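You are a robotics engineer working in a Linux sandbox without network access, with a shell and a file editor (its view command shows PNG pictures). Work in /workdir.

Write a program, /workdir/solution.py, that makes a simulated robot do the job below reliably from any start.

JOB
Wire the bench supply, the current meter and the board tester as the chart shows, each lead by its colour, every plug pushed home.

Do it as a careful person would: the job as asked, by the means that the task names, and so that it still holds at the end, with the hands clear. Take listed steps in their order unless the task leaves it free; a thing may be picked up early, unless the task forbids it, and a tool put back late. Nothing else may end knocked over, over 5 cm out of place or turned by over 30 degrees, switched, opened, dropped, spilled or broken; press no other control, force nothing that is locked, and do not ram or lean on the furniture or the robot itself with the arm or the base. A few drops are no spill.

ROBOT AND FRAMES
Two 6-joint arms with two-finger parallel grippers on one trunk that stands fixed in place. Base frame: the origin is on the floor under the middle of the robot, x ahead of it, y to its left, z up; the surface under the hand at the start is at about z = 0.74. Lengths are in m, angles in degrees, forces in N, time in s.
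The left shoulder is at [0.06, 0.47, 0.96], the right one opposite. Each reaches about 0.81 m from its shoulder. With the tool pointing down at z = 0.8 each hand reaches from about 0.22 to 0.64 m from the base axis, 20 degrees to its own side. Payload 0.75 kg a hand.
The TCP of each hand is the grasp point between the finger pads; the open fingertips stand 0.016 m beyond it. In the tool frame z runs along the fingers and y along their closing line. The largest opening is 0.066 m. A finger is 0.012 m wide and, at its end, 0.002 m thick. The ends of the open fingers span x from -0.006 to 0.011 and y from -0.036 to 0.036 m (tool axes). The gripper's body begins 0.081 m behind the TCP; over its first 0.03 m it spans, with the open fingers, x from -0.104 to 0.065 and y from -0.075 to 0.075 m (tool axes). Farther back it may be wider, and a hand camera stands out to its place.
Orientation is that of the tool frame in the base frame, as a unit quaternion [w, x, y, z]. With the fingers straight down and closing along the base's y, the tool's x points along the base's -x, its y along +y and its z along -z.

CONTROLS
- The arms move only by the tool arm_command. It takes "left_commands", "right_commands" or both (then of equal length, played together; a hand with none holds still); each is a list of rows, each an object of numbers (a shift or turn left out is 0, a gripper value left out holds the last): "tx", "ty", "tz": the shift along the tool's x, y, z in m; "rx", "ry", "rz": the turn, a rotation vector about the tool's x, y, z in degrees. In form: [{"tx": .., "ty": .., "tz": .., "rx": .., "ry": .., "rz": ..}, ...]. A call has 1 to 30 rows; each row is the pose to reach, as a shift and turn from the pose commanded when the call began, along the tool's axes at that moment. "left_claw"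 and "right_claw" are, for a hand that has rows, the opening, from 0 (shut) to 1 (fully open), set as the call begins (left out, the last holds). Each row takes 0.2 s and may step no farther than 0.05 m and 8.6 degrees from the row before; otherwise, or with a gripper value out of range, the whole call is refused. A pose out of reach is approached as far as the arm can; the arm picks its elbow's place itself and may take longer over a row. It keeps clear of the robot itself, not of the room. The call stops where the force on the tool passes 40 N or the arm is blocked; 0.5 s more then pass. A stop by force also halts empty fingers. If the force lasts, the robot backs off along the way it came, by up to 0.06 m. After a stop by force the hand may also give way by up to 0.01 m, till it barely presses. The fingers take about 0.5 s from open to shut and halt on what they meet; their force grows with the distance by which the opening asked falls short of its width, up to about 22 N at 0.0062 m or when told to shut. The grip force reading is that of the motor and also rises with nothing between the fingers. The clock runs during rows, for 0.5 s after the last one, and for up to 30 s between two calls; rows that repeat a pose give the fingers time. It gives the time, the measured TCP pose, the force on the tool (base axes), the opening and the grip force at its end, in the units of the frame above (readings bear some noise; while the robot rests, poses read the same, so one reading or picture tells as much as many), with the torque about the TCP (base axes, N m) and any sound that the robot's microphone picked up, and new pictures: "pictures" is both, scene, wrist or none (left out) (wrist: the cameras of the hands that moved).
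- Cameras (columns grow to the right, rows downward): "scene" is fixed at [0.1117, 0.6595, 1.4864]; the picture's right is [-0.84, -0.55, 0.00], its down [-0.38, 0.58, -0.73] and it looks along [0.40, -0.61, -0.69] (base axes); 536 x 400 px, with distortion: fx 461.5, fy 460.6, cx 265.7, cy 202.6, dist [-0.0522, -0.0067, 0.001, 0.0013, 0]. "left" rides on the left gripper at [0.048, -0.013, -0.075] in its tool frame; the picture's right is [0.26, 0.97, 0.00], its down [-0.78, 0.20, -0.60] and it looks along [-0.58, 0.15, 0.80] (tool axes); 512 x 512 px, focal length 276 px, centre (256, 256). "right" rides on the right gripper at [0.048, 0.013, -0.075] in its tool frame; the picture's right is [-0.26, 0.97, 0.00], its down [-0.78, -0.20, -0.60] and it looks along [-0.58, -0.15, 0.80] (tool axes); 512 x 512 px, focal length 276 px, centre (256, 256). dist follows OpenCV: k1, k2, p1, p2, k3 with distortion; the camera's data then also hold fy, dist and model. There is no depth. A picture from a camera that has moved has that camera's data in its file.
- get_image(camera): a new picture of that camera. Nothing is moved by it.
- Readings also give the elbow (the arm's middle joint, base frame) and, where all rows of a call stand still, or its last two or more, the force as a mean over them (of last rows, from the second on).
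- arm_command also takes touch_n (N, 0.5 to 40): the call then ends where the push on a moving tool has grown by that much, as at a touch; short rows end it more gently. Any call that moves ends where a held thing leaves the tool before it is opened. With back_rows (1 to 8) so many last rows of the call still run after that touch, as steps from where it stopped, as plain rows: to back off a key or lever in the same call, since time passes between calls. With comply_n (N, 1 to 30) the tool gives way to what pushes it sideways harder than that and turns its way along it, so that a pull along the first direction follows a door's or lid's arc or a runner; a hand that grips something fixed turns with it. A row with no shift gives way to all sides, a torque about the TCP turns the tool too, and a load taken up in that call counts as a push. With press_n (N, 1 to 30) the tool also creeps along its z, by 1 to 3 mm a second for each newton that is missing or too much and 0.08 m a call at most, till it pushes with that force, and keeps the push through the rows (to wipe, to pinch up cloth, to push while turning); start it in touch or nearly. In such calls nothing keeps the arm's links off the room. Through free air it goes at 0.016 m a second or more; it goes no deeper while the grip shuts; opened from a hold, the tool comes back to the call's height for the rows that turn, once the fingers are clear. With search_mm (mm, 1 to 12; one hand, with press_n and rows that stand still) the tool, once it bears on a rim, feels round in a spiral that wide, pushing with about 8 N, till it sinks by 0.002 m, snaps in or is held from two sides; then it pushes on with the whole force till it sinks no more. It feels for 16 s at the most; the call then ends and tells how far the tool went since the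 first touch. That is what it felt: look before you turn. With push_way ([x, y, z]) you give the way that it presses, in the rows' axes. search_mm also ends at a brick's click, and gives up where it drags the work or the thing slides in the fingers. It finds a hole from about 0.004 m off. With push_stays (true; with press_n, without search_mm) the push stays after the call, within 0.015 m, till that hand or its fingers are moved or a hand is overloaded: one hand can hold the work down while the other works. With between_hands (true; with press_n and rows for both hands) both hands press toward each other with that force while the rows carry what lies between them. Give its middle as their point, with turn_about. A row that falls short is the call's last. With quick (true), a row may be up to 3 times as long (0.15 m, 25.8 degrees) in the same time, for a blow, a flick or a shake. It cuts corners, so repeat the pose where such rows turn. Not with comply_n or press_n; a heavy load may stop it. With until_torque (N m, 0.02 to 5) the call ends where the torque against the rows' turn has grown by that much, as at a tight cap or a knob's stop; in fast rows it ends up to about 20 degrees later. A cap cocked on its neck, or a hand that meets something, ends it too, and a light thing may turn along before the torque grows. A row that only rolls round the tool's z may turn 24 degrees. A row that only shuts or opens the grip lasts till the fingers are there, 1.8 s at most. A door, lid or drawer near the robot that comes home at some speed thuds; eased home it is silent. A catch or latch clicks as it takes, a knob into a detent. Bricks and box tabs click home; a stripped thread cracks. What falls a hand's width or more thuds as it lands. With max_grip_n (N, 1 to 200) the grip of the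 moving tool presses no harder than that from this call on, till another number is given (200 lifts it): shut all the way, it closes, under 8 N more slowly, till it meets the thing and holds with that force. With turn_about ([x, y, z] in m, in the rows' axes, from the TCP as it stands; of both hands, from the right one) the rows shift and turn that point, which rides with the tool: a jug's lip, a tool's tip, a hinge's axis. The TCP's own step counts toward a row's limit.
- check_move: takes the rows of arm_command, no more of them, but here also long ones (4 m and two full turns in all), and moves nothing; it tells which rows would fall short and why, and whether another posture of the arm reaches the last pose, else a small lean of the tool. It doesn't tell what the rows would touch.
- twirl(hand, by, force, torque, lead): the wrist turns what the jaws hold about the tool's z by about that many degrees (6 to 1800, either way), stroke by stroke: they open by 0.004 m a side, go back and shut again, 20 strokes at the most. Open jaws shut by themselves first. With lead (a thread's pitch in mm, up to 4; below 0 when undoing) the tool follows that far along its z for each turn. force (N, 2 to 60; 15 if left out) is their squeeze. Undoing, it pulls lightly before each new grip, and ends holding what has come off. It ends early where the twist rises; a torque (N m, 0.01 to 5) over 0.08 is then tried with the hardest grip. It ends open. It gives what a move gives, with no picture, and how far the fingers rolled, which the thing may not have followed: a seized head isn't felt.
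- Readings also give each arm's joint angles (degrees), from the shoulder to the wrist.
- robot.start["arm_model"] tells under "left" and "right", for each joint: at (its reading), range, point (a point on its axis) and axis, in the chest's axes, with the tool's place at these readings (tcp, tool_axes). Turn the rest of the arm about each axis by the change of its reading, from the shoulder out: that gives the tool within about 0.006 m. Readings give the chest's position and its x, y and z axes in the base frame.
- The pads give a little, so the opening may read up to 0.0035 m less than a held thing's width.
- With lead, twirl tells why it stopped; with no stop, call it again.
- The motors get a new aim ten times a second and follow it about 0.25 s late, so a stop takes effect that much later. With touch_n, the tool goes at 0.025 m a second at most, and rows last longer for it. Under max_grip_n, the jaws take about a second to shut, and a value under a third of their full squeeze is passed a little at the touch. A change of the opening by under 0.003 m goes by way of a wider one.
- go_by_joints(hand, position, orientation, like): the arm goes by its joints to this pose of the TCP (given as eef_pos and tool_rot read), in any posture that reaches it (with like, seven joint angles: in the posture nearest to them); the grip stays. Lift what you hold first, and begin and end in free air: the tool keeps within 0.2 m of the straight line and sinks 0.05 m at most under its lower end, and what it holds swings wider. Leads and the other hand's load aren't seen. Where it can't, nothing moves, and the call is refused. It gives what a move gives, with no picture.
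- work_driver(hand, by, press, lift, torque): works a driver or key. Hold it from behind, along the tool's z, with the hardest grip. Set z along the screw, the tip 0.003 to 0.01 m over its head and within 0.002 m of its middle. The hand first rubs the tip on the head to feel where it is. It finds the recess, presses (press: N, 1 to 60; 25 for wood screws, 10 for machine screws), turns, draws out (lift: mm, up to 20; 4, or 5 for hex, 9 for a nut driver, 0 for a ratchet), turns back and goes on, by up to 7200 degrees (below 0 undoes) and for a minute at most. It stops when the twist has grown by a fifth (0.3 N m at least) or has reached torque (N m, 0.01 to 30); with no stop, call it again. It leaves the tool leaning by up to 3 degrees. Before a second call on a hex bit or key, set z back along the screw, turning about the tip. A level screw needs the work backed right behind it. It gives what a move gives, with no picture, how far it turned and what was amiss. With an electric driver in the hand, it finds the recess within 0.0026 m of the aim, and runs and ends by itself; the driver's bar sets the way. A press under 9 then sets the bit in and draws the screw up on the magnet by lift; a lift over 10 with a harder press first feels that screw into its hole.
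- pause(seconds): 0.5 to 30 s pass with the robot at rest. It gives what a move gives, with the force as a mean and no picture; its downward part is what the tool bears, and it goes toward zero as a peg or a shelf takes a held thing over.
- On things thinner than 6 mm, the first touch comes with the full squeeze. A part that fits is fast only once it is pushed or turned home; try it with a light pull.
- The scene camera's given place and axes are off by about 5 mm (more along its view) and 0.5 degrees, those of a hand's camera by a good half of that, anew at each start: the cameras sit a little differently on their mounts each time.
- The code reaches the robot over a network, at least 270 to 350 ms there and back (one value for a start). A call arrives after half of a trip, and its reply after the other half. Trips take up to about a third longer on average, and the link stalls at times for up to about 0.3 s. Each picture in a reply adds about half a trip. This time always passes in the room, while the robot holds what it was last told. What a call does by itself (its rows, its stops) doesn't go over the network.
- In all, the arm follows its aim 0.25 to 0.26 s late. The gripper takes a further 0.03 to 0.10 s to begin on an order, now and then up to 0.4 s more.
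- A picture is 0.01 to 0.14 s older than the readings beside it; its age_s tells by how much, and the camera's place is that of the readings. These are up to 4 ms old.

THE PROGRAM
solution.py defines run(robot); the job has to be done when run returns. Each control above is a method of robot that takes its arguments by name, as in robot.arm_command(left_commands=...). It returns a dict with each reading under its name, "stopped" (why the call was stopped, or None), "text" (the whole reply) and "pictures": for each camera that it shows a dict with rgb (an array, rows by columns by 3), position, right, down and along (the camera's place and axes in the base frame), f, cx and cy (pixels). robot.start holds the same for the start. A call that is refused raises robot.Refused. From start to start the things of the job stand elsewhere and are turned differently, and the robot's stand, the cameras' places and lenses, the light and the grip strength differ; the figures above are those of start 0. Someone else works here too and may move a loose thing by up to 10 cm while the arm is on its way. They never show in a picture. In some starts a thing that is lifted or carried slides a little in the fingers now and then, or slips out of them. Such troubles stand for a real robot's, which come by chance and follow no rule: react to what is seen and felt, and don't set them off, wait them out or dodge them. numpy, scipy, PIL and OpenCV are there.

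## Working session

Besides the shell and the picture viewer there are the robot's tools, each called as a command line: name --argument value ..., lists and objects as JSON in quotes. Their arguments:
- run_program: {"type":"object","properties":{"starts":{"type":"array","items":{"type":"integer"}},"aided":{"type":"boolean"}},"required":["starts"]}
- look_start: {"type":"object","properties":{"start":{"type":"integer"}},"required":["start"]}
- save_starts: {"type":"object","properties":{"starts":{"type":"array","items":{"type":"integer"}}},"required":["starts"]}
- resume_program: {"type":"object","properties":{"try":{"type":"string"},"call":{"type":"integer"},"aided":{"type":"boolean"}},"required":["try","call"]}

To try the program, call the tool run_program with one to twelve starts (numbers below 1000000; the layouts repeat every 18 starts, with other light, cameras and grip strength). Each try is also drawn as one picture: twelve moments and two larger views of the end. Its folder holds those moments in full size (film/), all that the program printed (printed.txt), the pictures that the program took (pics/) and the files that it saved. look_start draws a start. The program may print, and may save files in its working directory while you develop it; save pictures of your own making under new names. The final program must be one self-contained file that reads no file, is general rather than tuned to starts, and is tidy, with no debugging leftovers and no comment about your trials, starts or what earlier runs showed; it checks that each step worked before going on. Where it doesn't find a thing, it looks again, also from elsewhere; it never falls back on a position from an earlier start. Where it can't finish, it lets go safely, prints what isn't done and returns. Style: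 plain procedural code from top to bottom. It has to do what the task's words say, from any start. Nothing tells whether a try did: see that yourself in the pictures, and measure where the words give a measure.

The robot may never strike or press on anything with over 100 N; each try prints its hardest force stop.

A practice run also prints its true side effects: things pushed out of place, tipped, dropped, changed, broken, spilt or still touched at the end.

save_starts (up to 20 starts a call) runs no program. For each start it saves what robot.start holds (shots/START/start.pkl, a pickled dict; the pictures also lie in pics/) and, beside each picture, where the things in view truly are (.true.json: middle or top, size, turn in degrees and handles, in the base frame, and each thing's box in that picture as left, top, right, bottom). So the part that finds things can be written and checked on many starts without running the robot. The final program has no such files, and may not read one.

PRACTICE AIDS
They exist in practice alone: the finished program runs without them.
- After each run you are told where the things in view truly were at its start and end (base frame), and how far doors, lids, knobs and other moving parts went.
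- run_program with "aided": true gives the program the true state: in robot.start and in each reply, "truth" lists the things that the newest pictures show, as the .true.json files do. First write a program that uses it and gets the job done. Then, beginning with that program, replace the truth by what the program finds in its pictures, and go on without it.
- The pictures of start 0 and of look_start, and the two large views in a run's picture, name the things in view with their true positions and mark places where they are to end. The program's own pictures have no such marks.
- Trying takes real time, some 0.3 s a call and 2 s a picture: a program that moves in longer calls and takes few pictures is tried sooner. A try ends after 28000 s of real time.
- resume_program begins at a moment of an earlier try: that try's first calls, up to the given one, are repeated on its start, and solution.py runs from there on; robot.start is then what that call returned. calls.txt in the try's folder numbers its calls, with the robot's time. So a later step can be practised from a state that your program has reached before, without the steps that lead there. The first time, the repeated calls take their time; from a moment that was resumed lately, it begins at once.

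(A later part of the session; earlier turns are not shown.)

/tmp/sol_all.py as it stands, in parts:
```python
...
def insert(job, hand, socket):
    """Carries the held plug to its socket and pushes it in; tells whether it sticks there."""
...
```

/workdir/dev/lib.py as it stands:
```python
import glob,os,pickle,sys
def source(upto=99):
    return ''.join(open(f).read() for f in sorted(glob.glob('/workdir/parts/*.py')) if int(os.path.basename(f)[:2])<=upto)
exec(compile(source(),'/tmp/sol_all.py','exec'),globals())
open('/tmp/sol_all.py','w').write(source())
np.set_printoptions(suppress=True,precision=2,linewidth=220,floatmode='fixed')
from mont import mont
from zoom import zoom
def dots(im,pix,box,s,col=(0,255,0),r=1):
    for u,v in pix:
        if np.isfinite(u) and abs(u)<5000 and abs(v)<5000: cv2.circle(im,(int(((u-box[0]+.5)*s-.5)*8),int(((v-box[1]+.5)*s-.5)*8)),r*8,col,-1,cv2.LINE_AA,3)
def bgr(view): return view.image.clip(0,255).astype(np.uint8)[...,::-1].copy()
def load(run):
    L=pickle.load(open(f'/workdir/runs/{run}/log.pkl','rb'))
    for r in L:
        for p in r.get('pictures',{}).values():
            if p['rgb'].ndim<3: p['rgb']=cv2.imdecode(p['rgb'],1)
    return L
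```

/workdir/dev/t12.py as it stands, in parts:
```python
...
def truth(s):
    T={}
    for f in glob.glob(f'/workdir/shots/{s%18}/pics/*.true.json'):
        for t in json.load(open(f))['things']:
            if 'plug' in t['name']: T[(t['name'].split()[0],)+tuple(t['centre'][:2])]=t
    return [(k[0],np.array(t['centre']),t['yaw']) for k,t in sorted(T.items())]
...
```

```bash
cd /workdir; cat parts/60_plugs.py parts/62_plan.py parts/70_search.py
```

```text
# ---------------------------------------------------------------- seeing plugs

def plug_size(lead):
    """The length of the metal, and the body's width and height."""
    metal, body, _ = PLUGS[lead]
    return metal[0][0] * MM, 2 * body[1][1] * MM, 2 * body[1][2] * MM


def plug_parts(lead):
    """Corner points of the metal, the body, the boot and a stub of cable."""
    end = PLUGS[lead][2][-1][0]
    return [np.array([(x, a * y, b * z) for x, w, h, cut in sections for y, z in ((w, h - cut), (w - cut, h))
                      for a in (-1, 1) for b in (-1, 1)]) * MM
            for sections in PLUGS[lead] + [[(end, 2, 2, 1), (end - 8, 2.5, 2.5, 1)]]]


def plug_outline(lead, view, local, metal):
    """The visible silhouette of a plug whose pose in the camera's frame is local, with its metal or without."""
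    parts = plug_parts(lead)
    pixels = [project(view, place(local, part)).astype(np.float32) for part in parts]
    hulls = [cv2.convexHull(p, returnPoints=False)[:, 0] for p in pixels]
    spacing = max(0.7 * MM, 1.5 * local[0][2] / view.focal)
    from_behind = invert(local)[0][0] < 0
    rows = []
    for index in (0, 1, 2) if metal else (1, 2):
        corners = parts[index][hulls[index]]
        outline = np.vstack([segment(a, b, spacing, TINT[lead] if index else (0, 0, 0))
                             for a, b in zip(corners, np.roll(corners, -1, axis=0))
                             if np.linalg.norm(b - a) > 0.3 * spacing] or [np.zeros((0, 9))])
        for other in {0, 1, 2, 3} - {index, 0 if from_behind else None}:
            if (index, other) != (0, 1) or from_behind:
                border = pixels[other][hulls[other]]
                side = np.roll(border, -1, axis=0) - border
                offset = project(view, place(local, outline[:, :3]))[:, None] - border
                inward = (side[:, 0] * offset[..., 1] - side[:, 1] * offset[..., 0]) / np.hypot(*side.T)
                outline = outline[inward.min(axis=1) < -1]
        rows.append(outline)
    return np.vstack(rows)


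def fit_plug(lead, view, camera, prior, spread, starts, metal=False, pivot=MIDDLE):
    """The best fit of a plug's outline from several starts: shifts along it in mm and tilts about the pivot."""
    def outline_of(_, local):
        return plug_outline(lead, view, shifted(local, -pivot), metal) - np.r_[pivot, np.zeros(6)]

    prior = shifted(prior, pivot)
    scale = view.focal / np.linalg.norm(prior[0] - camera[0]) * MM
    fits = [fit_pose([view], [camera], compose(prior, ([along * MM, 0, 0], about_y(tilt))), outline_of, spread,
                     (2 + 2 * scale, 2 + scale, 3, 2, 2), prior) for along, tilt in starts]
    most = max(fit.count for fit in fits)
    best = max(fits, key=lambda fit: fit.share * min(fit.count, 0.8 * most))
    best.pose = shifted(best.pose, -pivot)
    return best


def top_view(job, view):
    """The picture laid flat on the table at 1 mm a cell, relative to the table's own colour.

    Gives it with the cells that show the table or what lies on it, and the place of cell (0, 0).
    What lies about is noted in the job's map of clutter.
    """
    camera = camera_of(job, view)
    free = (view.clear > 3).astype(np.uint8)
    for corners in obstacles(job)[1:]:
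        local = place(invert(camera), corners)
        if local[:, 2].max() > 0.01:
            fill_hull(free, project(view, local), 0)
    first = int(np.clip((camera[0][1] - AREA_CORNER[1]) / MM - 400, 0, AREA_CELLS[1] - 800))
    origin = AREA_CORNER + (0, first * MM)
    x, y = np.meshgrid(origin[0] + np.arange(AREA_CELLS[0]) * MM, origin[1] + np.arange(800) * MM, indexing="ij")
    points = np.dstack([x, y, np.full_like(x, job.table + 5.5 * MM)])
    local = place(invert(camera), points)
    pixels = project(view, local)
    distance = np.linalg.norm(local, axis=2)
    valid = (sample(free, pixels) > 0) & (camera[0][2] - job.table > 0.4 * distance) & (distance < 0.45)
    image = sample(view.image, pixels) + 4
    if valid.sum() < 500:
        return image, valid & False, origin
    light = image[valid].min(axis=1)
    image /= np.median(image[valid][light >= np.percentile(light, 60)], axis=0)
    clutter = 1 - likeness("table", image, valid) + likeness("white", image, valid)
    job.clutter[:, first:first + 800][valid] = clutter[valid]
    return image, valid, origin


def likeness(lead, image, valid):
    """How much each cell of a top view looks like this lead, or like the bare table, from 0 to 1.

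    The white lead has the table's colour: for it, this marks the thin shadow along its edges.
    """
    red, green, blue = np.moveaxis(image, 2, 0)
    most, least = image.max(axis=2), image.min(axis=2)
    value = np.minimum((least - 0.35) / 0.1, (least / most - 0.7) / 0.1)
    if lead == "red":
        value = ((red - np.maximum(green, blue)) / most - 0.25) / 0.2
    elif lead == "yellow":
        value = ((np.minimum(red, green) - blue) / most - 0.3) / 0.2
    elif lead == "blue":
        value = ((blue - red) / most - 0.25) / 0.2
    elif lead == "black":
        value = np.minimum((0.58 - most) / 0.15, (0.2 - most + least) / 0.08)
    elif lead == "white":
        green = cv2.GaussianBlur(green, (0, 0), 0.7)
        dip = cv2.morphologyEx(green, cv2.MORPH_BLACKHAT, cv2.getStructuringElement(cv2.MORPH_ELLIPSE, (7, 7)))
        plain = cv2.erode(np.uint8(valid & (least > 0.2) & (least > 0.73 * most)), np.ones((5, 5)))
        value = (dip / green - 0.008) / 0.025 * plain
    return np.where(valid, np.clip(value, 0, 1), 0).astype(np.float32)


def shape_tests(lead, image, valid):
    """The cells that may be a plug's middle, and tests: a map, probes in the plug's frame and the mean needed."""
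    paint, table = likeness(lead, image, valid), likeness("table", image, valid)
    body = [(x, y) for x in (-23, -18, -13, -8, -4) for y in (-4, 0, 4)]
    if lead == "white":
        rim = cv2.dilate(paint, np.ones((3, 3)))
        middles = (cv2.blur(table - paint, (9, 9)) > 0.75) & (cv2.blur(paint, (35, 35)) > 0.1)
        return middles, [(table - paint, body, 0.95), (rim, [(x, y) for x in (-23, -14, -5) for y in (-10, 10)], 0.9),
                         (rim, [(x, y) for x in (-35, -41, -47) for y in (-4, 4)], 0.8),
                         (cv2.dilate(rim, np.ones((7, 7))), [(5, -6), (6, 0), (5, 6)], 1),
                         (1 - paint, [(18, -4), (18, 4), (-40, -12), (-40, 12), (-14, -19), (-14, 19)], 0.9)]
    paint = cv2.blur(paint, (2, 2), anchor=(0, 0))
    return cv2.blur(paint, (7, 7)) > 0.75, [
        (paint, body, 1), (paint, [(-31, 0), (-35, 0), (-39, 0), (-43, 0)], 0.7),
        (1 - paint, [(7, -4), (7, 4), (9, 0), (13, 0)], 0.9),
        (1 - paint, [(x, y) for x in (-22, -14, -6) for y in (-13, 13)] + [(-37, -8), (-37, 8)], 0.9),
        (np.where(valid, table, 0.6), [(x, y) for x in (-40, -25, -10, 5) for y in (-19, 19)], 0.7)]


def plug_guesses(job, lead, image, valid, origin):
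    """Rough poses at which a top view shows something with the colour and shape of this lead's plug."""
    middles, tests = shape_tests(lead, image, valid)
    seeds = np.argwhere(middles[::2, ::2]) * 2
    yaws = np.arange(0, 360, 7.5)
    turns = np.array([about_z(yaw)[:2, :2] for yaw in yaws])
    score = np.ones((len(seeds), len(yaws)))
    for values, probes, needed in tests:
        offsets = np.round(np.einsum("yij,pj->ypi", turns, np.add(probes, (14, 0)))).astype(int) + 60
        cells = seeds[:, None, None] + offsets
        mean = np.pad(values, 60)[cells[..., 0], cells[..., 1]].mean(axis=2)
        score *= np.minimum(mean / needed, 0.9 + 0.1 * mean)
        seeds, score = seeds[score.max(axis=1) > 0.35], score[score.max(axis=1) > 0.35]
    guesses = []
    while len(seeds) and score.max() > 0.35 and len(guesses) < 7:
        seed, yaw = np.unravel_index(score.argmax(), score.shape)
        position = np.r_[origin + seeds[seed] * MM, job.table + plug_size(lead)[2] / 2]
        guesses.append((float(score.max()), shifted((position, about_z(yaws[yaw])), -MIDDLE)))
        alike = np.cos(np.radians(yaws - yaws[yaw])) > 0
        score[np.outer(np.linalg.norm(seeds - seeds[seed], axis=1) < 16, alike)] = 0
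    return guesses


def apart(a, b):
    """The distance between the middles of two plugs."""
    return np.linalg.norm(place(a, MIDDLE) - place(b, MIDDLE))


def level(job, lead, plug):
    """The plug's pose without the small tilts that a fit leaves, lying on the table."""
    middle = np.r_[place(plug, MIDDLE)[:2], job.table + plug_size(lead)[2] / 2]
    return shifted((middle, about_z(heading(plug[1]))), -MIDDLE)


def evenness(lead, view, camera, pose):
    """1 where the top of a plug at this pose has one even shade, falling to 0.7 where it is patterned."""
    top = np.array([(x, y, 0) for x in range(-23, -3, 2) for y in (-4, -2, 0, 2, 4)]) * MM + UP * plug_size(lead)[2] / 2
    shade = sample(view.image, project(view, place(compose(invert(camera), pose), top))).mean(axis=1)
    dark, light = np.percentile(shade, (10, 90))
    return float(np.clip(1.15 - 1.5 * (light - dark) / (light + 1), 0.7, 1))


def find_plugs(job, view, lead, flat=None, expected=None):
    """The plugs of this lead that the picture shows lying on the table, the surest first."""
    camera = camera_of(job, view)
    fits, found = [], []
    for score, pose in plug_guesses(job, lead, *(flat or top_view(job, view))) + ([(0.8, expected)] if expected else []):
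        if score > 0.5:
            fit = fit_plug(lead, view, camera, pose, (4, 4, 1, 1, 2, 8), ((0, 0), (-4, 0), (4, 0)), lead == "white")
            sureness = fit.share * score * (evenness(lead, view, camera, fit.pose) if lead == "white" else 1)
            if fit.count > 25 and sureness > 0.48:
                fits.append(SimpleNamespace(pose=level(job, lead, fit.pose), sureness=sureness))
    for plug in sorted(fits, key=lambda plug: -plug.sureness):
        if all(apart(plug.pose, other.pose) > 0.02 for other in found):
            found.append(plug)
    return found


# ---------------------------------------------------------------- keeping clear

def block(ranges):
    return np.array([(x, y, z) for x in ranges[0] for y in ranges[1] for z in ranges[2]]) * MM


def case_corners(name):
    half = BOXES[name][1] / 2 / MM + 2
    return block(((0, 120), (-half, half), (-44, 28)))


def socket_pose(job, lead, name):
    return shifted(job.boxes[name], [0, BOXES[name][2][lead], 0])


def obstacles(job, spared=None):
    """The corners of the deck, the instruments and the plugs that sit in them."""
    things = [block(DECK)] + [place(pose, case_corners(name)) for name, pose in job.boxes.items()]
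    things += [place(socket_pose(job, *socket), block(((-50, 0), (-8, 8), (-6, 6))))
               for socket in job.filled if socket != spared]
    return np.array(things)


def hand_parts(gap):
    return finger_parts(gap) + [block(ranges) for ranges in HAND_BLOCKS]


def clearance(pose, parts, things):
    """At least how far the convex parts, carried at this pose, stay from all the things."""
    ways = block([(-1, 0, 1)] * 3)
    ways = np.vstack([ways, ways @ pose[1].T, np.cross(ways[:, None], pose[1].T).reshape(-1, 3)])
    lengths = np.linalg.norm(ways, axis=1)
    ways = (ways[lengths > 1e-6] / lengths[lengths > 1e-6, None]).T
    nearest = np.array([(place(pose, part) @ ways).min(axis=0) for part in parts])
    return (nearest[:, None] - (things @ ways).max(axis=1)).max(axis=2).min()


def lowest(pose, parts):
    return place(pose, np.vstack(parts))[:, 2].min()


def feasible(job, hand, pose, gap, margin, spared=None):
    return (reachable(joints_for(job.arms[hand], pose))
            and clearance(pose, hand_parts(gap), obstacles(job, spared)) > margin)


def raised(pose, rise):
    return pose[0] + rise * UP, pose[1]


def route(job, hand, goal, parts):
    """Joint angles that lead to the goal joints clear of everything, as low and as straight as may be."""
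    arm, things, start = job.arms[hand], obstacles(job), joints_now(job, hand)
    ends = [true_pose(arm, start), true_pose(arm, goal)]
    margin = min([0.012] + [clearance(pose, parts, things) - 0.002 for pose in ends])
    floor = min([job.table + 0.04] + [lowest(pose, parts) - 0.004 for pose in ends])
    detours = [[joints_for(arm, (np.array([0.35, y, job.table + 0.14]), tool_axes(0, 10)))]
               for y in ((ends[0][0][1] + ends[1][0][1]) / 2, 0.22 * SIDE[hand])]
    for detour in [[]] + detours:
        for height in job.table + np.array([0, 0.075, 0.1, 0.13, 0.17]):
            stops = [joints_for(arm, raised(pose, max(0, height - pose[0][2]))) for pose in ends]
            stops = [start, stops[0], *detour, stops[1], goal]
            path = [joints for a, b in zip(stops, stops[1:]) if np.abs(a - b).max() > 0.01
                    for joints in glide(hand, a, b)]
            poses = [true_pose(arm, joints) for joints in path]
            if (all(reachable(joints, 6) for joints in path) and all(lowest(pose, parts) > floor for pose in poses)
                    and all(clearance(pose, parts, things) > margin for pose in poses)):
                return path or [goal]
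    return None


def travel(job, hand, pose, gap=None, picture=False, load=()):
    """Takes the hand, with the parts in load, to a true pose by a clear way; tells whether it got there."""
    arm = job.arms[hand]
    if not arm.aim_known:
        take_aim(job, hand)
    goal = joints_for(arm, pose)
    path = route(job, hand, goal, hand_parts(max(gap or 0, gap_now(job, hand))) + list(load))
    if path is None:
        return False
    leads = np.linspace(arm.aim - joints_now(job, hand), aim_for(job, hand, goal) - goal, len(path) + 1)[1:]
    path = list(path + leads)
    return send(job, hand, path + path[-1:] * 2, gap, picture) and arrived(job, hand, pose)


# ---------------------------------------------------------------- choosing grips

def grip_pose(lead, pitch, roll=0, depth=None):
    """The tool's pose in a plug's frame: the fingertips are just behind the shoulder, depth below the axis."""
    _, width, height = plug_size(lead)
    axes = tool_axes(0, pitch, roll)
    tips = np.vstack(finger_parts(width, [FINGER[0][[0, 1, 3, 5]]])) @ axes.T
    rise = -(depth or height / 2) - tips[:, 2].min()
    return np.array([-5.5 * MM - tips[:, 0].max(), -rise * np.tan(np.radians(roll)), rise]), axes


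def grip_frame(grip):
    """The plug's axes once it has rolled to lie flat against the pads."""
    return np.c_[(1, 0, 0), grip[1][:, 1], np.cross((1, 0, 0), grip[1][:, 1])]


def approach_gap(lead):
    return plug_size(lead)[1] + 8 * MM


def over_plug(plug, grip, rise, back=0.0):
    """The tool's pose on its way down to a grip."""
    return compose(shifted(plug, grip_frame(grip) @ (-back, 0, rise)), grip)


def hover_pose(plug, grip):
    return over_plug(plug, grip, 0.05, 0.015)


def can_grip(job, hand, lead, plug, grip, margin):
    return all(feasible(job, hand, pose, approach_gap(lead), margin)
               for pose in (compose(plug, grip), over_plug(plug, grip, 0.016), hover_pose(plug, grip)))


def line_up(job, socket, roll, grip, back):
    """The tool's pose that holds a plug on its socket's axis, so far short of home."""
    return compose(compose(socket_pose(job, *socket), (np.array([-back, 0, 0]), turn([roll, 0, 0]))), grip)


def insertion_roll(job, hand, socket, grip):
    """The cost and the roll about its axis with which this hand best pushes a plug home, or None."""
    options = []
    for roll in (0,) if socket[0] == "white" else (0, -10, 10, -20, 20):
        poses = [line_up(job, socket, roll, grip, back) for back in (-0.002, 0.05, 0.1)]
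        if all(feasible(job, hand, pose, approach_gap(socket[0]), 0, socket) for pose in poses):
            joints = np.array([joints_for(job.arms[hand], pose) for pose in poses])
            cramped = max(0, 50 - joints[:, 2].min()) / 5 + max(0, 20 - joints[:, 4].min()) / 4
            options.append((abs(roll) / 10 + cramped, roll))
    return min(options, default=None)


def direct_grip(job, socket, plug):
    """The hand and the grip that take this plug from the table straight into the socket, or None."""
    lead, options = socket[0], []
    for hand in HANDS:
        for pitch in (30, 35, 25, 40, 20):
            insertion = insertion_roll(job, hand, socket, grip_pose(lead, pitch))
            for roll in (0, -6, 6, -12, 12, -18, 18)[:5 if lead == "white" else 7] if insertion else ():
                grip = grip_pose(lead, pitch, roll)
                if can_grip(job, hand, lead, plug, grip, 0.006):
                    cost = insertion[0] + abs(pitch - 30) / 5 + abs(roll) / 2
                    options.append(SimpleNamespace(cost=cost, hand=hand, grip=grip, direct=True))
                    break
    return min(options, key=lambda option: option.cost, default=None)


def lifting_grip(job, socket, plug, shallow):
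    """The hand and the grip that at least lift this plug, or None; a shallow grip stays above the cables."""
    lead = socket[0]
    depth = plug_size(lead)[2] / 2 - 4 * MM * shallow
    hands = sorted(HANDS, key=lambda hand: -SIDE[hand] * (plug[0][1] + socket_pose(job, *socket)[0][1]))
    for margin in (0.006, 0.003):
        for roll in sorted(range(-36, 37, 4), key=abs):
            for hand in hands:
                for pitch in (15, 5, 25, 35, -10, 45):
                    grip = grip_pose(lead, pitch, roll, depth)
                    if can_grip(job, hand, lead, plug, grip, margin):
                        return SimpleNamespace(hand=hand, grip=grip, direct=False)
    return None


# ---------------------------------------------------------------- getting to know the bench

def park(job, hand):
    return travel(job, hand, (np.array([0.28, 0.38 * SIDE[hand], job.table + 0.24]), tool_axes(0, 0)))


def use(job, hand):
    """Only one arm works over the bench at a time; the other one waits at its side."""
    if job.busy not in (hand, None):
        park(job, job.busy)
    job.busy = hand


def look_from(job, hand, pose, gap, margin=0.008):
    """A picture from this pose, or None where the hand cannot go there."""
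    if not feasible(job, hand, pose, gap, margin):
        return None
    use(job, hand)
    return look(job, hand) if travel(job, hand, pose, gap, picture=True) else None


def learn_arm(job, hand):
    """Looks at the instruments from many sides to calibrate this arm; tells whether all is in place."""
    side, own = SIDE[hand], "meter" if hand == "left" else "tester"
    views = []
    for x, y, yaw in ((0.36, 0.16, 10), (0.38, 0.02, -5), (0.33, 0.28, 0), (0.3, 0.1, -15), (0.3, 0.2, 25)):
        if len(views) < 2 or not {own, "supply"} <= set(job.boxes):
            pose = np.array([x, y * side, job.table + 0.19]), tool_axes(yaw * side, 35)
            views += filter(None, [look_from(job, hand, pose, OPEN_GAP)])
            if len(views) > 1 and calibrate_mount(job.arms[hand], views):
                job.sightings = [sighting for sighting in job.sightings if sighting.hand != hand]
                for view in views:
                    sight_boxes(job, view)
                    calibrate(job)
    for name, aside, back, rise, yaw, pitch in (
            ("supply", 0.04, 0.12, 0.06, 30, 15), ("supply", 0.05, 0.07, 0.025, 0, 30), ("supply", 0, 0.08, 0.03, -45, 30),
            (own, 0, 0.1, 0.08, -75, 10), (own, 0, 0.06, 0.02, 0, 30), (own, 0, 0.07, 0.06, 0, 0),
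            (own, 0, 0.09, 0.05, 55, 20)):
        if name in job.boxes:
            box = job.boxes[name]
            forward_line = box[1] @ about_z(yaw * side)[:, 0]
            position = place(box, np.array([0, aside * side, rise])) - back * forward_line
            position -= max(0, box[1][:, 0] @ (position - box[0]) + 0.075 * (yaw != 0)) * box[1][:, 0]
            for step in range(6):
                pose = position + step * np.array([-0.01, 0.01 * side, 0]), box[1] @ tool_axes(yaw * side, pitch)
                view = look_from(job, hand, pose, OPEN_GAP)
                if view:
                    sight_boxes(job, view)
                    calibrate(job)
                    break
    return sum(sighting.hand == hand for sighting in job.sightings) >= 4


def survey(job, leads, near):
    """Looks over the table, first round y = near, till the loose plugs of these leads are found."""
    seen = {lead: [] for lead in leads}
    for spots in SURVEY_SPOTS:
        for x, y, height, yaw in sorted(spots, key=lambda spot: abs(spot[1] - near)):
            missing = [lead for lead in leads
                       if sum(plug.sureness > 0.7 for plug in seen[lead]) < len(open_sockets(job, lead))]
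            pose = np.array([x, y, job.table + height]), tool_axes(yaw, 0)
            view = missing and look_from(job, "left" if y > 0 else "right", pose, OPEN_GAP)
            if view:
                flat = top_view(job, view)
                for lead in missing:
                    plugs = [plug for plug in find_plugs(job, view, lead, flat) if in_work_area(job, plug.pose)]
                    for plug in plugs:
                        plug.sureness *= 0.7 ** sum(kind == lead and apart(pose, plug.pose) < 0.015
                                                    for kind, pose in job.mistaken)
                    plugs = sorted(seen[lead] + plugs, key=lambda plug: -plug.sureness)
                    seen[lead] = [plug for rank, plug in enumerate(plugs)
                                  if all(apart(plug.pose, other.pose) > 0.02 for other in plugs[:rank])]
    for lead in leads:
        job.lying[lead] = [plug.pose for plug in seen[lead][:len(open_sockets(job, lead))]]


def in_work_area(job, plug):
    """On the table between the robot and the instruments, or beside them."""
    middle = place(plug, MIDDLE)
    return 0.18 < middle[0] < max(box[0][0] for box in job.boxes.values()) + 0.08 and abs(middle[1]) < 0.52


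def sockets_of(lead):
    """The two sockets that the chart joins with this lead, from left to right."""
    return [(lead, name) for name in BOXES if lead in BOXES[name][2]]


def open_sockets(job, lead):
    return [socket for socket in sockets_of(lead) if socket not in job.filled]
```

```bash
cd /workdir; cat dev/wrap.py dev/ev.py dev/pic.py dev/build.py
```

```text
# ---- dev wrapper
import pickle as _pickle, traceback as _traceback, time as _time
class _Tap:
    def __init__(s, robot):
        s._r = robot; s.start = robot.start; s.Refused = robot.Refused; s.log = [dict(robot.start, call=('start', {}), tag='')]
    def __getattr__(s, name):
        f = getattr(s._r, name)
        def g(**kw):
            if len(s.log) > 1 and _JOB: s.log[-1]['aim'] = {h: a.aim.copy() for h, a in _JOB[0].arms.items()}
            try: r = f(**kw)
            except s.Refused as e:
                _EV.append(f'{len(s.log)} REFUSED {name} {e}'); raise
            e = dict(r, call=(name, kw), tag=_STACK[-1] if _STACK else '')
            e['pictures'] = {k: dict(p, rgb=cv2.imencode('.png', p['rgb'])[1]) for k, p in r.get('pictures', {}).items()}
            if e['pictures'] and _JOB: e['state'] = _pickle.dumps(SimpleNamespace(arms=_JOB[0].arms, boxes=_JOB[0].boxes, table=_JOB[0].table, filled=_JOB[0].filled))
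            if r.get('stopped') or r.get('heard'): _EV.append(f"{len(s.log)} {'  '*len(_STACK)}! {r.get('heard') or ''} {r.get('stopped') or ''}")
            s.log.append(e)
            return r
        return g
_JOB, _EV, _STACK, _TAP, _FITS = [], [], [], [], []
def _fmt(x):
    if isinstance(x, tuple) and len(x) == 2 and isinstance(x[1], np.ndarray) and x[1].shape == (3, 3):
        return '(%.1f,%.1f,%.1f h%.0f t%.0f)' % (*(x[0] / MM), heading(x[1]), np.degrees(np.arcsin(np.clip(x[1][2, 0], -1, 1))))
    if isinstance(x, (float, np.floating)): return '%.1f' % (x / MM)
    if isinstance(x, tuple) and isinstance(x[0], str): return '-'.join(x)
    if isinstance(x, list): return '[' + ' '.join(map(_fmt, x)) + ']'
    if isinstance(x, SimpleNamespace) and hasattr(x, 'grip'):
        return '%s p%.0f r%.0f %s' % (x.hand, np.degrees(np.arcsin(x.grip[1][0, 2])), np.degrees(np.arcsin(x.grip[1][2, 1])), 'direct' if x.direct else 'FETCH')
    if isinstance(x, (SimpleNamespace, np.ndarray)): return ''
    return str(x)
def _trace(name, args=(), extra=None, quiet=False):
    f = globals()[name]
    def g(*a, **k):
        if quiet and _STACK[-1:] != ['plug_in']: return f(*a, **k)
        n, at, nf = len(_TAP[0].log), len(_EV), len(_FITS)
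        head = f"{n} {'  '*len(_STACK)}{name} {' '.join(_fmt(a[i]) for i in args)}"
        _EV.append(head); _STACK.append(name)
        before = a[0].arms[a[1]].held if name == 'measure_held' else None
        try: r = f(*a, **k)
        finally: _STACK.pop()
        fits = ' '.join('%d/%.2f' % x for x in _FITS[nf:][-4:]) if name in ('look_again', 'pick_up', 'measure_held', 'inspect') else ''
        _EV[at] = f"{head} -> {_fmt(r)} {fits} {extra(a, before) if extra else ''}"
        return r
    globals()[name] = g
def _held(a, before):
    m = compose(invert(shifted(before, PINCH)), shifted(a[0].arms[a[1]].held, PINCH))
    return f"{(m[0] / MM).round(1)} {turn_between(np.eye(3), m[1]).round(1)}"
_fit_plug = fit_plug
def fit_plug(*a, **k):
    r = _fit_plug(*a, **k); _FITS.append((r.count, r.share)); return r
for _n, _a in (('learn_arm', (1,)), ('look_again', (1, 3)), ('pick_up', ()), ('put_down', ()), ('push', ()), ('insert', ()), ('inspect', (2,)),
               ('grip_seated', ()), ('make_fast', ()), ('plug_in', (1,))): _trace(_n, _a)
_trace('survey', (1,), lambda a, _: ' '.join(_fmt(a[0].lying[l]) for l in a[1]))
_trace('measure_held', (), _held)
_trace('close_on', (), lambda a, _: 'gap %.1f off %s' % (gap_now(a[0], a[1]) / MM, ((compose(invert(a[3]), pose_now(a[0], a[1]))[0] - a[4][0]) / MM).round(1)))
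_trace('direct_grip', quiet=True); _trace('lifting_grip', quiet=True)
def _moan(name):
    f = globals()[name]
    def g(*a, **k):
        r = f(*a, **k)
        if not r: _EV.append(f"{len(_TAP[0].log)} {'  '*len(_STACK)}! {name} failed {_fmt(a[2]) if name == 'arrived' else ''} at {_fmt(pose_now(a[0], a[1]))}")
        return r
    globals()[name] = g
_moan('route'); _moan('arrived')
_run, _new_job = run, new_job
def new_job(robot):
    _JOB[:] = [_new_job(robot)]
    return _JOB[0]
def run(robot):
    tap = _Tap(robot); _TAP[:] = [tap]
    try:
        _run(tap)
    except Exception:
        print(_traceback.format_exc()[-1500:])
    finally:
        open('events.txt', 'w').write('\n'.join(_EV) + '\n')
        if _JOB: tap.log[-1]['aim'] = {h: a.aim.copy() for h, a in _JOB[0].arms.items()}
        _pickle.dump(tap.log, open('log.pkl', 'wb'))
        if _JOB:
            print('snapped', len(_JOB[0].snapped), 'calls', len(tap.log), 'cpu', round(_time.process_time()))
            _JOB[0].robot = _JOB[0].reply = None; _pickle.dump(_JOB[0], open('job.pkl', 'wb'))
"""ev.py RUN [a b]: events; uneventful plug_ins are folded"""
import sys,re
T=open(f'/workdir/runs/{sys.argv[1]}/events.txt').read().split('\n')
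if len(sys.argv)>2:
    for l in T:
        if l and int(sys.argv[2])<=int(l.split()[0])<=int(sys.argv[3]): print(re.sub(r',74\d\.\d| t-?0\b| -> None(?=\s*$)','',l)[:150].rstrip())
    sys.exit()
blocks=[]
for l in T:
    if not l: continue
    if re.match(r'\d+ \S',l): blocks.append([])
    blocks[-1].append(l)
for b in blocks:
    head=b[0].split();code=''
    if head[1]=='learn_arm' and head[4]=='True' and len(b)==1: continue
    for l in b[1:]:
        w=l.split();res=l.split('->')[1].split()[0] if '->' in l else ''
        bad=res in('None','False')
        c={'look_again':'L','pick_up':'P','insert':'I','put_down':'D','survey':'S','inspect':'v','grip_seated':'G','push':'p','measure_held':'','lifting_grip':'F','close_on':'','direct_grip':'','make_fast':'','uncover':'U','move_plug':'M'}.get(w[1],'?'+w[1])
        if w[1]=='!': c={'snap':'*','pop':'<pop>','thud':'<thud>','route':'<route>','arrived':'<arr>'}.get(w[2],'<stop>' if 'force' in l else '<blocked>' if 'blocked' in l else '<left>')
        if w[1]=='measure_held' and bad: c='m'
        if w[1]=='close_on' and bad: c='c'
        code+=c+('-' if bad and c and c not in 'DS' else '')
    if head[1]=='make_fast' and code=='v': continue
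    print(head[0],head[1],(b[1].split()[2] if head[1]=='make_fast' else head[2])[:14],code[:150],end=' | ' if len(code)<14 else '\n')
print()
from an import *
L,job=open_run(sys.argv[1]);cols=int(sys.argv[2]);sc=float(sys.argv[3]);ims=[]
for i in map(int,sys.argv[4:]):
    for h,p in L[i].get('pictures',{}).items():
        im=(255*(p['rgb'][::-1,::-1,::-1]/255.)**.8).astype(np.uint8).copy();cv2.putText(im,f"{i} {L[i].get('tag')}",(4,20),0,.7,(0,255,0),2);ims.append(im)
mont(ims,'v/a.png',cols,sc)
"""build.py [final | script.py]: writes solution.py"""
import glob,sys
s=''.join(open(f).read() for f in sorted(glob.glob('/workdir/parts/*.py')))
if sys.argv[1:]!=['final']:
    for f in sys.argv[1:]: s+='\n\n'+open(f).read()
    s+=open('/workdir/dev/wrap.py').read()
compile(s,'solution.py','exec')
open('/workdir/solution.py','w').write(s)
```

```bash
cd /workdir; for r in 016_start0 016_start10 016_start12 016_start16; do echo == $r; python3 dev/ev.py $r; done; ls runs/016_start10 runs/016_start10/film
```

```text
== 016_start0
27 survey [black  | 32 plug_in black-supply FLPDLLPIp*v | 78 plug_in black-tester LLPIp*v | 112 plug_in red-supply LPIp*v | 145 plug_in red-meter LPIp*v | 179 plug_in white-supply LPIp*v | 211 plug_in white-tester LLPI-DLPIp*v | 255 plug_in yellow-meter LPIp*v | 288 plug_in yellow-tester LPIp*v | 322 plug_in blue-supply LPIp*v | 353 plug_in blue-meter LLPIp*v | 
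== 016_start10
26 survey [black  | 31 plug_in red-supply LPIp*v | 62 plug_in red-meter LLPIp*v | 97 plug_in black-supply LLPI-<blocked>D<blocked><blocked><blocked>SLPIp*v
158 plug_in black-tester L-SLPIp*v | 217 plug_in blue-supply LPIp*v | 250 plug_in blue-meter LLPIp*v | 284 plug_in white-supply LFLPDLPI-DLPIp*v
348 plug_in white-tester L-SL-SL-SFL-SL-SL-SL-SL-SL-SL-
638 plug_in yellow-meter FLPDLPIp*v | 683 plug_in yellow-tester FLFLP-<left>FLPDLPIp*v
753 plug_in white-tester SFL-SL-SL-SL-SL-SL-SL-S
1016 plug_in white-tester SL-SL-SL-SL-S | 
== 016_start12
28 survey [black  | 49 plug_in black-supply LPI-pDLPIp*v | 117 plug_in black-tester F- | 117 plug_in white-supply FL-SFLPDLPIp*v
197 plug_in white-tester LPIp*v | 227 plug_in red-supply L-SLPI<pop>p*v
286 plug_in red-meter LLPIp*v | 321 plug_in blue-supply LPIp*v | 354 plug_in blue-meter LPIp*v | 383 plug_in yellow-meter LPIp*v | 415 plug_in yellow-tester LPIp*v | 447 make_fast white-tester v- | 450 make_fast white-supply vGpvGpv | 494 plug_in black-tester SL-SLLLLLLLLL-
558 make_fast white-tester v- | 562 make_fast white-supply vGpv | 586 plug_in black-tester SF- | 608 make_fast white-tester v- | 
== 016_start16
26 survey [black  | 35 plug_in black-supply FLPDLPIp*v | 85 plug_in black-tester FLLPIp*v | 118 plug_in red-supply LPI-<stop>D<stop><stop><stop><thud>SLPI-<arr>D<pop>LLPI-DLLPIp*v
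217 plug_in red-meter LLPIp*v | 249 plug_in white-supply LPIp*v | 280 plug_in white-tester LLPIp*v | 309 plug_in blue-supply LPIpm-vGp*v | 360 plug_in blue-meter L-SLPIp*v | 390 plug_in yellow-meter LPIp*v | 421 plug_in yellow-tester LLPIp*v | 455 make_fast black-tester vGpv | 473 make_fast black-supply v- | 
runs/016_start10:
calls.txt
events.txt
film
film.png
job.pkl
log.pkl
pics
printed.txt
solution.py

runs/016_start10/film:
00_0s.png
01_96s.png
02_214s.png
03_342s.png
04_673s.png
05_1042s.png
06_1436s.png
07_1963s.png
08_2681s.png
09_3137s.png
10_3671s.png
11_4152s.png
```

View /workdir/start0/pics/000_scene.png

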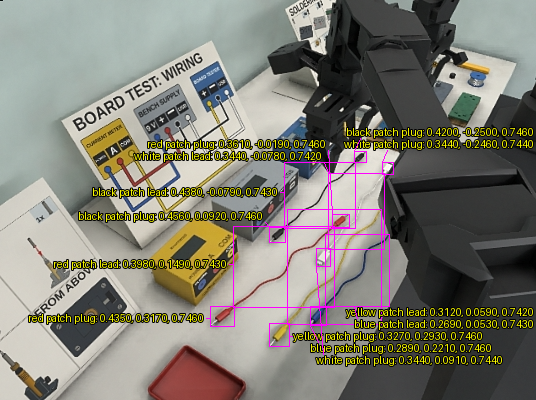

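```bash
cd /workdir; python3 dev/ev.py 016_start10 0 30; python3 dev/ev.py 016_start10 284 420; cat dev/t12.py | head -60
```

```text
5 learn_arm left -> True
15 learn_arm right -> True
26 survey [black red white blue yellow] -> None  [(422.2,141.5 h88) (384.7,-222.3 h-96)] [(400.8,243.7 h88) (438.6,-119.1 h-75)] [(268.6,-219.7 h-95)
284 plug_in white-supply
284   direct_grip  -> right p30 r0 direct
284   look_again right (306.1,144.7 h84) -> (315.6,174.3 h135) 104/0.41 141/0.76 155/0.57 160/0.14
286   direct_grip
286   lifting_grip  -> left p-10 r-8 FETCH
286   look_again left (315.6,174.3 h135) -> (315.7,175.7 h135) 165/0.84 182/0.45 104/0.43 164/0.85
289   pick_up  -> True 195/0.74
295     close_on  -> True  gap 15.0 off [0.2 1.1 0.1]
297   put_down
303   direct_grip  -> right p30 r0 direct
303   look_again right (364.6,-18.9 h30) -> (375.2,-21.9 h22) 193/0.20 190/0.29 194/0.30 166/0.35
305   pick_up  -> True 178/0.60
312     close_on  -> True  gap 14.8 off [4.5 0.6 8.5]
314   insert  -> False
314   put_down
318   direct_grip  -> right p30 r0 direct
318   look_again right (334.6,-78.9 h30) -> (330.8,-86.9 h22) 171/0.82 188/0.64 167/0.60
319   pick_up  -> True 176/0.78
326     close_on  -> True  gap 15.0 off [-0.4  2.7  0.2]
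328   insert  -> True
330     measure_held  -> True 99/0.96 [1.6 0.1 0.8] [-1.  -0.4  0. ]
331     measure_held  -> True 98/0.95 [-0.   0.   0.1] [-0.1  0.2 -0.1]
331     push  -> 9.3
342       ! snap
347   make_fast
347     inspect white-supply -> (-0.5,0.1,-0.2 h0 t-2) 136/0.95
348 plug_in white-tester
348   direct_grip  -> right p30 r0 direct
348   look_again right (268.6,-219.7 h-95) -> None 177/0.35 190/0.39 159/0.00
350   survey [white] -> None  [(414.5,-4.9 h5)]
371   direct_grip  -> right p30 r0 direct
371   look_again right (414.5,-4.9 h5) -> None 177/0.26 191/0.21 190/0.12 157/0.55
373   survey [white] -> None  [(303.0,-49.2 h-143)]
404   direct_grip  -> right p20 r0 direct
404   look_again right (303.0,-49.2 h-143) -> None 147/0.30 189/0.22 195/0.27 161/0.43
407   survey [white] -> None  [(289.4,-69.5 h-120)]
import sys; sys.path.insert(0,'dev')
from lib import *
import json
def truth(s):
    T={}
    for f in glob.glob(f'/workdir/shots/{s%18}/pics/*.true.json'):
        for t in json.load(open(f))['things']:
            if 'plug' in t['name']: T[(t['name'].split()[0],)+tuple(t['centre'][:2])]=t
    return [(k[0],np.array(t['centre']),t['yaw']) for k,t in sorted(T.items())]
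if __name__=='__main__':
  C={}
  for s in (0,4,10):
    job=pickle.load(open(f'/tmp/job_013_start{s}.pkl','rb'))
    for v in job.V:
        cam=camera_of(job,v)
        for n,c,yaw in truth(s):
            P=place(invert(cam),c[None]);px=project(v,P)[0]
            if P[0,2]>.03 and (px>70).all() and (px<440).all() and sample(v.clear,px[None])[0]>30:
                box=(int(px[0])-70,int(px[1])-50,int(px[0])+70,int(px[1])+50)
                C.setdefault(n,[]).append((P[0,2],zoom(bgr(v),box,2.6,.8,0)[::-1,::-1]))
  ims=[]
  for n in C: ims+=([i for _,i in sorted(C[n],key=lambda a:a[0])]+[np.zeros((9,9,3),np.uint8)]*5)[:5]
  mont(ims,'v/a.png',5)
SHIFT=np.array([(0,0),(0,-100),(50,0),(50,0),(50,50)]+[(0,-50)]*12+[(0,50)])*MM
def plugs_of(s,lead):
    T=sorted([t for t in truth(s) if t[0]==lead],key=lambda t:-t[1][1])
    return [shifted((c,about_z(y+90*sg)),[(38-PLUGS[lead][0][0][0])/2*MM,0,0]) for (n,c,y),sg in zip(T,(1,-1))]
def bench(job,s):
    job.boxes={n:(np.array([.490+SHIFT[s,0],y+SHIFT[s,1],.784]),np.eye(3)) for n,y in (('meter',.255),('supply',.04),('tester',-.175))};job.filled=set()
```

```bash
cd /workdir; cat dev/an.py dev/t25.py; cat runs/016_start10/printed.txt | head -40
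```

```text
import sys; sys.path.insert(0,'/workdir/dev')
from lib import *
def open_run(run):
    L=load(run);job=pickle.load(open(f'/workdir/runs/{run}/job.pkl','rb'));return L,job
def hand_of(r):
    k=r['call'][1]
    return k.get('hand') or ('left' if 'left_commands' in k else 'right')
def segments(L):
    out=[]
    for i,r in enumerate(L[1:],1):
        if not out or out[-1][0]!=r['tag']: out.append([r['tag'],i,i])
        out[-1][2]=i
    return out
def trace(L,job,a,b):
    for i in range(a,b+1):
        r=L[i];h=hand_of(r);arm=job.arms[h];q=inverse(h,read_pose(r,h));P=true_pose(arm,q)
        if i==a:
            sock=min(((l,n) for n in BOXES for l in BOXES[n][2]),key=lambda s:np.linalg.norm(socket_pose(job,*s)[0]-P[0]));print(sock,h,q.round());S=socket_pose(job,*sock);R0=P[1]
        print(i,S[1].T@(P[0]-S[0])/MM,'rot',R0@turn_between(R0,P[1]),'lead',r['aim'][h]-q,'F',np.array(r[h+'_ft_force']).round(),'gap %.1f'%(r[h+'_finger_gap']*1000),r['stopped'] or '')
if __name__=='__main__':
    L,job=open_run(sys.argv[1])
    if len(sys.argv)==2:
        print(' '.join(f'{t}:{a}-{b}' for t,a,b in segments(L)))
        T={}
        for t,a,b in segments(L):
            k=T.setdefault(t.split(' ')[0],[0,0,0]);k[0]+=b-a+1;k[1]+=round(L[b]['time_s']-L[a-1]['time_s']);k[2]+=sum(len(L[i].get('pictures',{})) for i in range(a,b+1))
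        print(T)
    else:
        np.set_printoptions(precision=1)
        for a,b in zip(sys.argv[2::2],sys.argv[3::2]): trace(L,job,int(a),int(b))
from an import *
L,job=open_run(sys.argv[1]);lead=sys.argv[2];job.filled=set();ims=[]
for i in map(int,sys.argv[3:]):
    r=L[i];v=view_of(job,r,hand_of(r));im,valid,o=top_view(job,v);cam=camera_of(job,v)
    G=plug_guesses(job,lead,im,valid,o)
    for sc,pose in G[:3]:
        f=fit_plug(lead,v,cam,pose,(4,4,1,1,2,8),((0,0),(-4,0),(4,0)),lead=='white')
        print(i,'%.2f'%sc,pose[0]/MM,round(heading(pose[1])),'->',f.pose[0]/MM,round(heading(f.pose[1])),f.count,'%.2f'%f.share)
    c=np.round((true_pose(job.arms[v.hand],v.joints)[0][:2]-o)/MM).astype(int)+80
    cut=lambda a:cv2.resize(np.pad(a,((80,80),(80,80),(0,0)))[c[0]-50:c[0]+50,c[1]-75:c[1]+75][::-1,::-1],None,fx=2.4,fy=2.4,interpolation=cv2.INTER_NEAREST)
    ims+=[cut((im[...,::-1]*200*valid[...,None]).clip(0,255).astype(np.uint8)),cut(np.dstack([likeness(lead,im,valid)*255]*3).astype(np.uint8))]
mont(ims,'v/a.png',4)
Not plugged home: white at the tester
snapped 9 calls 1176 cpu 212
```

```bash
cd /workdir; grep -n "^26 survey" runs/016_start10/events.txt; python3 - <<'E'
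import sys; sys.path.insert(0,'dev')
from t12 import *
for s in (10,):
    for n,c,y in truth(s): print(n,c,y)
E
python3 dev/pic.py 016_start10 3 0.8 26 27 28 29 30 349
```

```text
3:26 survey [black red white blue yellow] -> None  [(422.2,141.5,746.5 h88 t0) (384.7,-222.3,746.5 h-96 t0)] [(400.8,243.7,746.5 h88 t0) (438.6,-119.1,746.5 h-75 t0)] [(268.6,-219.7,744.9 h-95 t0) (306.1,144.7,744.9 h84 t0)] [(278.6,-67.8,746.5 h-98 t0) (331.4,295.8,746.5 h82 t0)] [(209.7,-140.3,746.5 h-90 t0) (209.2,351.4,746.5 h90 t0)]
black [ 0.39 -0.21  0.75] -6.0
black [0.42 0.13 0.75] -2.0
blue [ 0.28 -0.05  0.75] -8.0
blue [0.33 0.28 0.75] -8.0
red [0.40 0.23 0.75] -1.0
red [ 0.43 -0.11  0.75] 15.0
white [ 0.27 -0.20  0.74] -6.0
white [0.30 0.13 0.74] -6.0
yellow [0.21 0.34 0.75] 0.0
yellow [ 0.21 -0.13  0.75] 0.0
```

View /workdir/v/a.png

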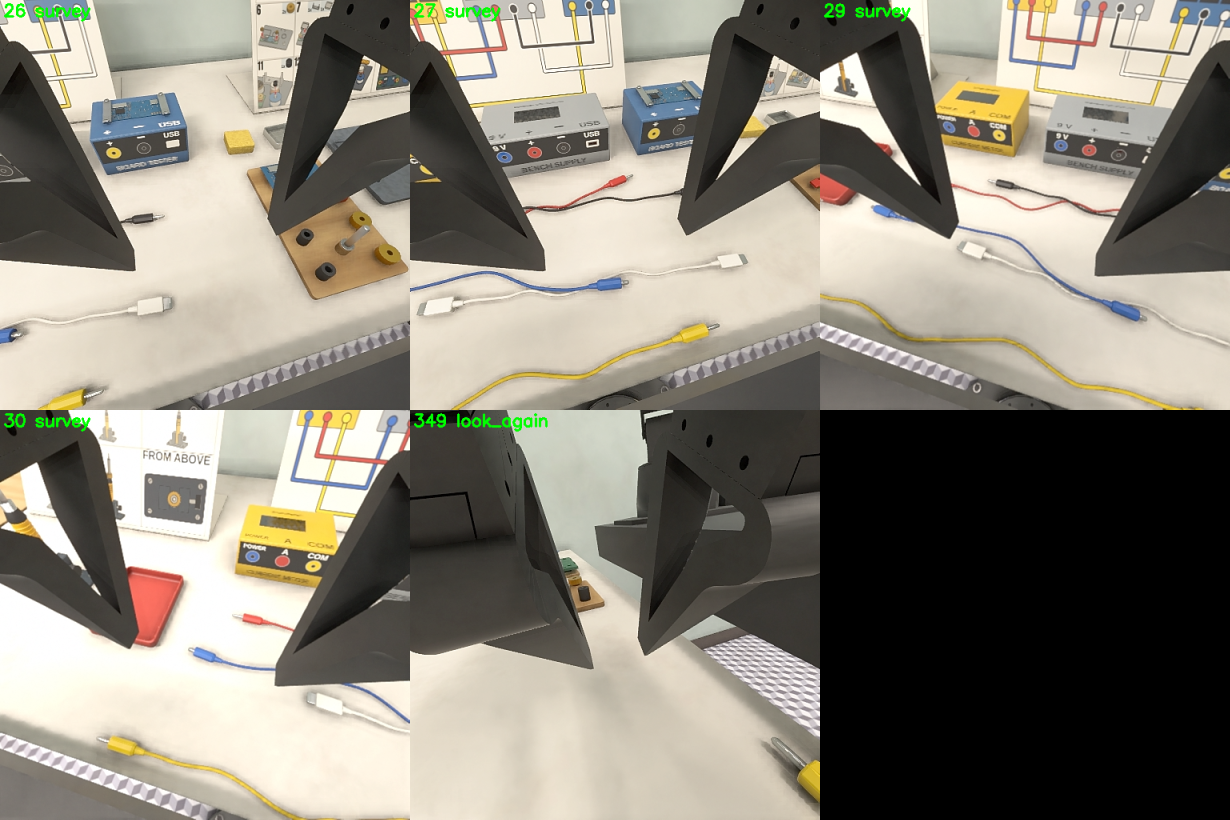

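```bash
cd /workdir; python3 dev/pic.py 016_start10 4 0.7 $(seq 350 372)
```

```text
(no output)
```

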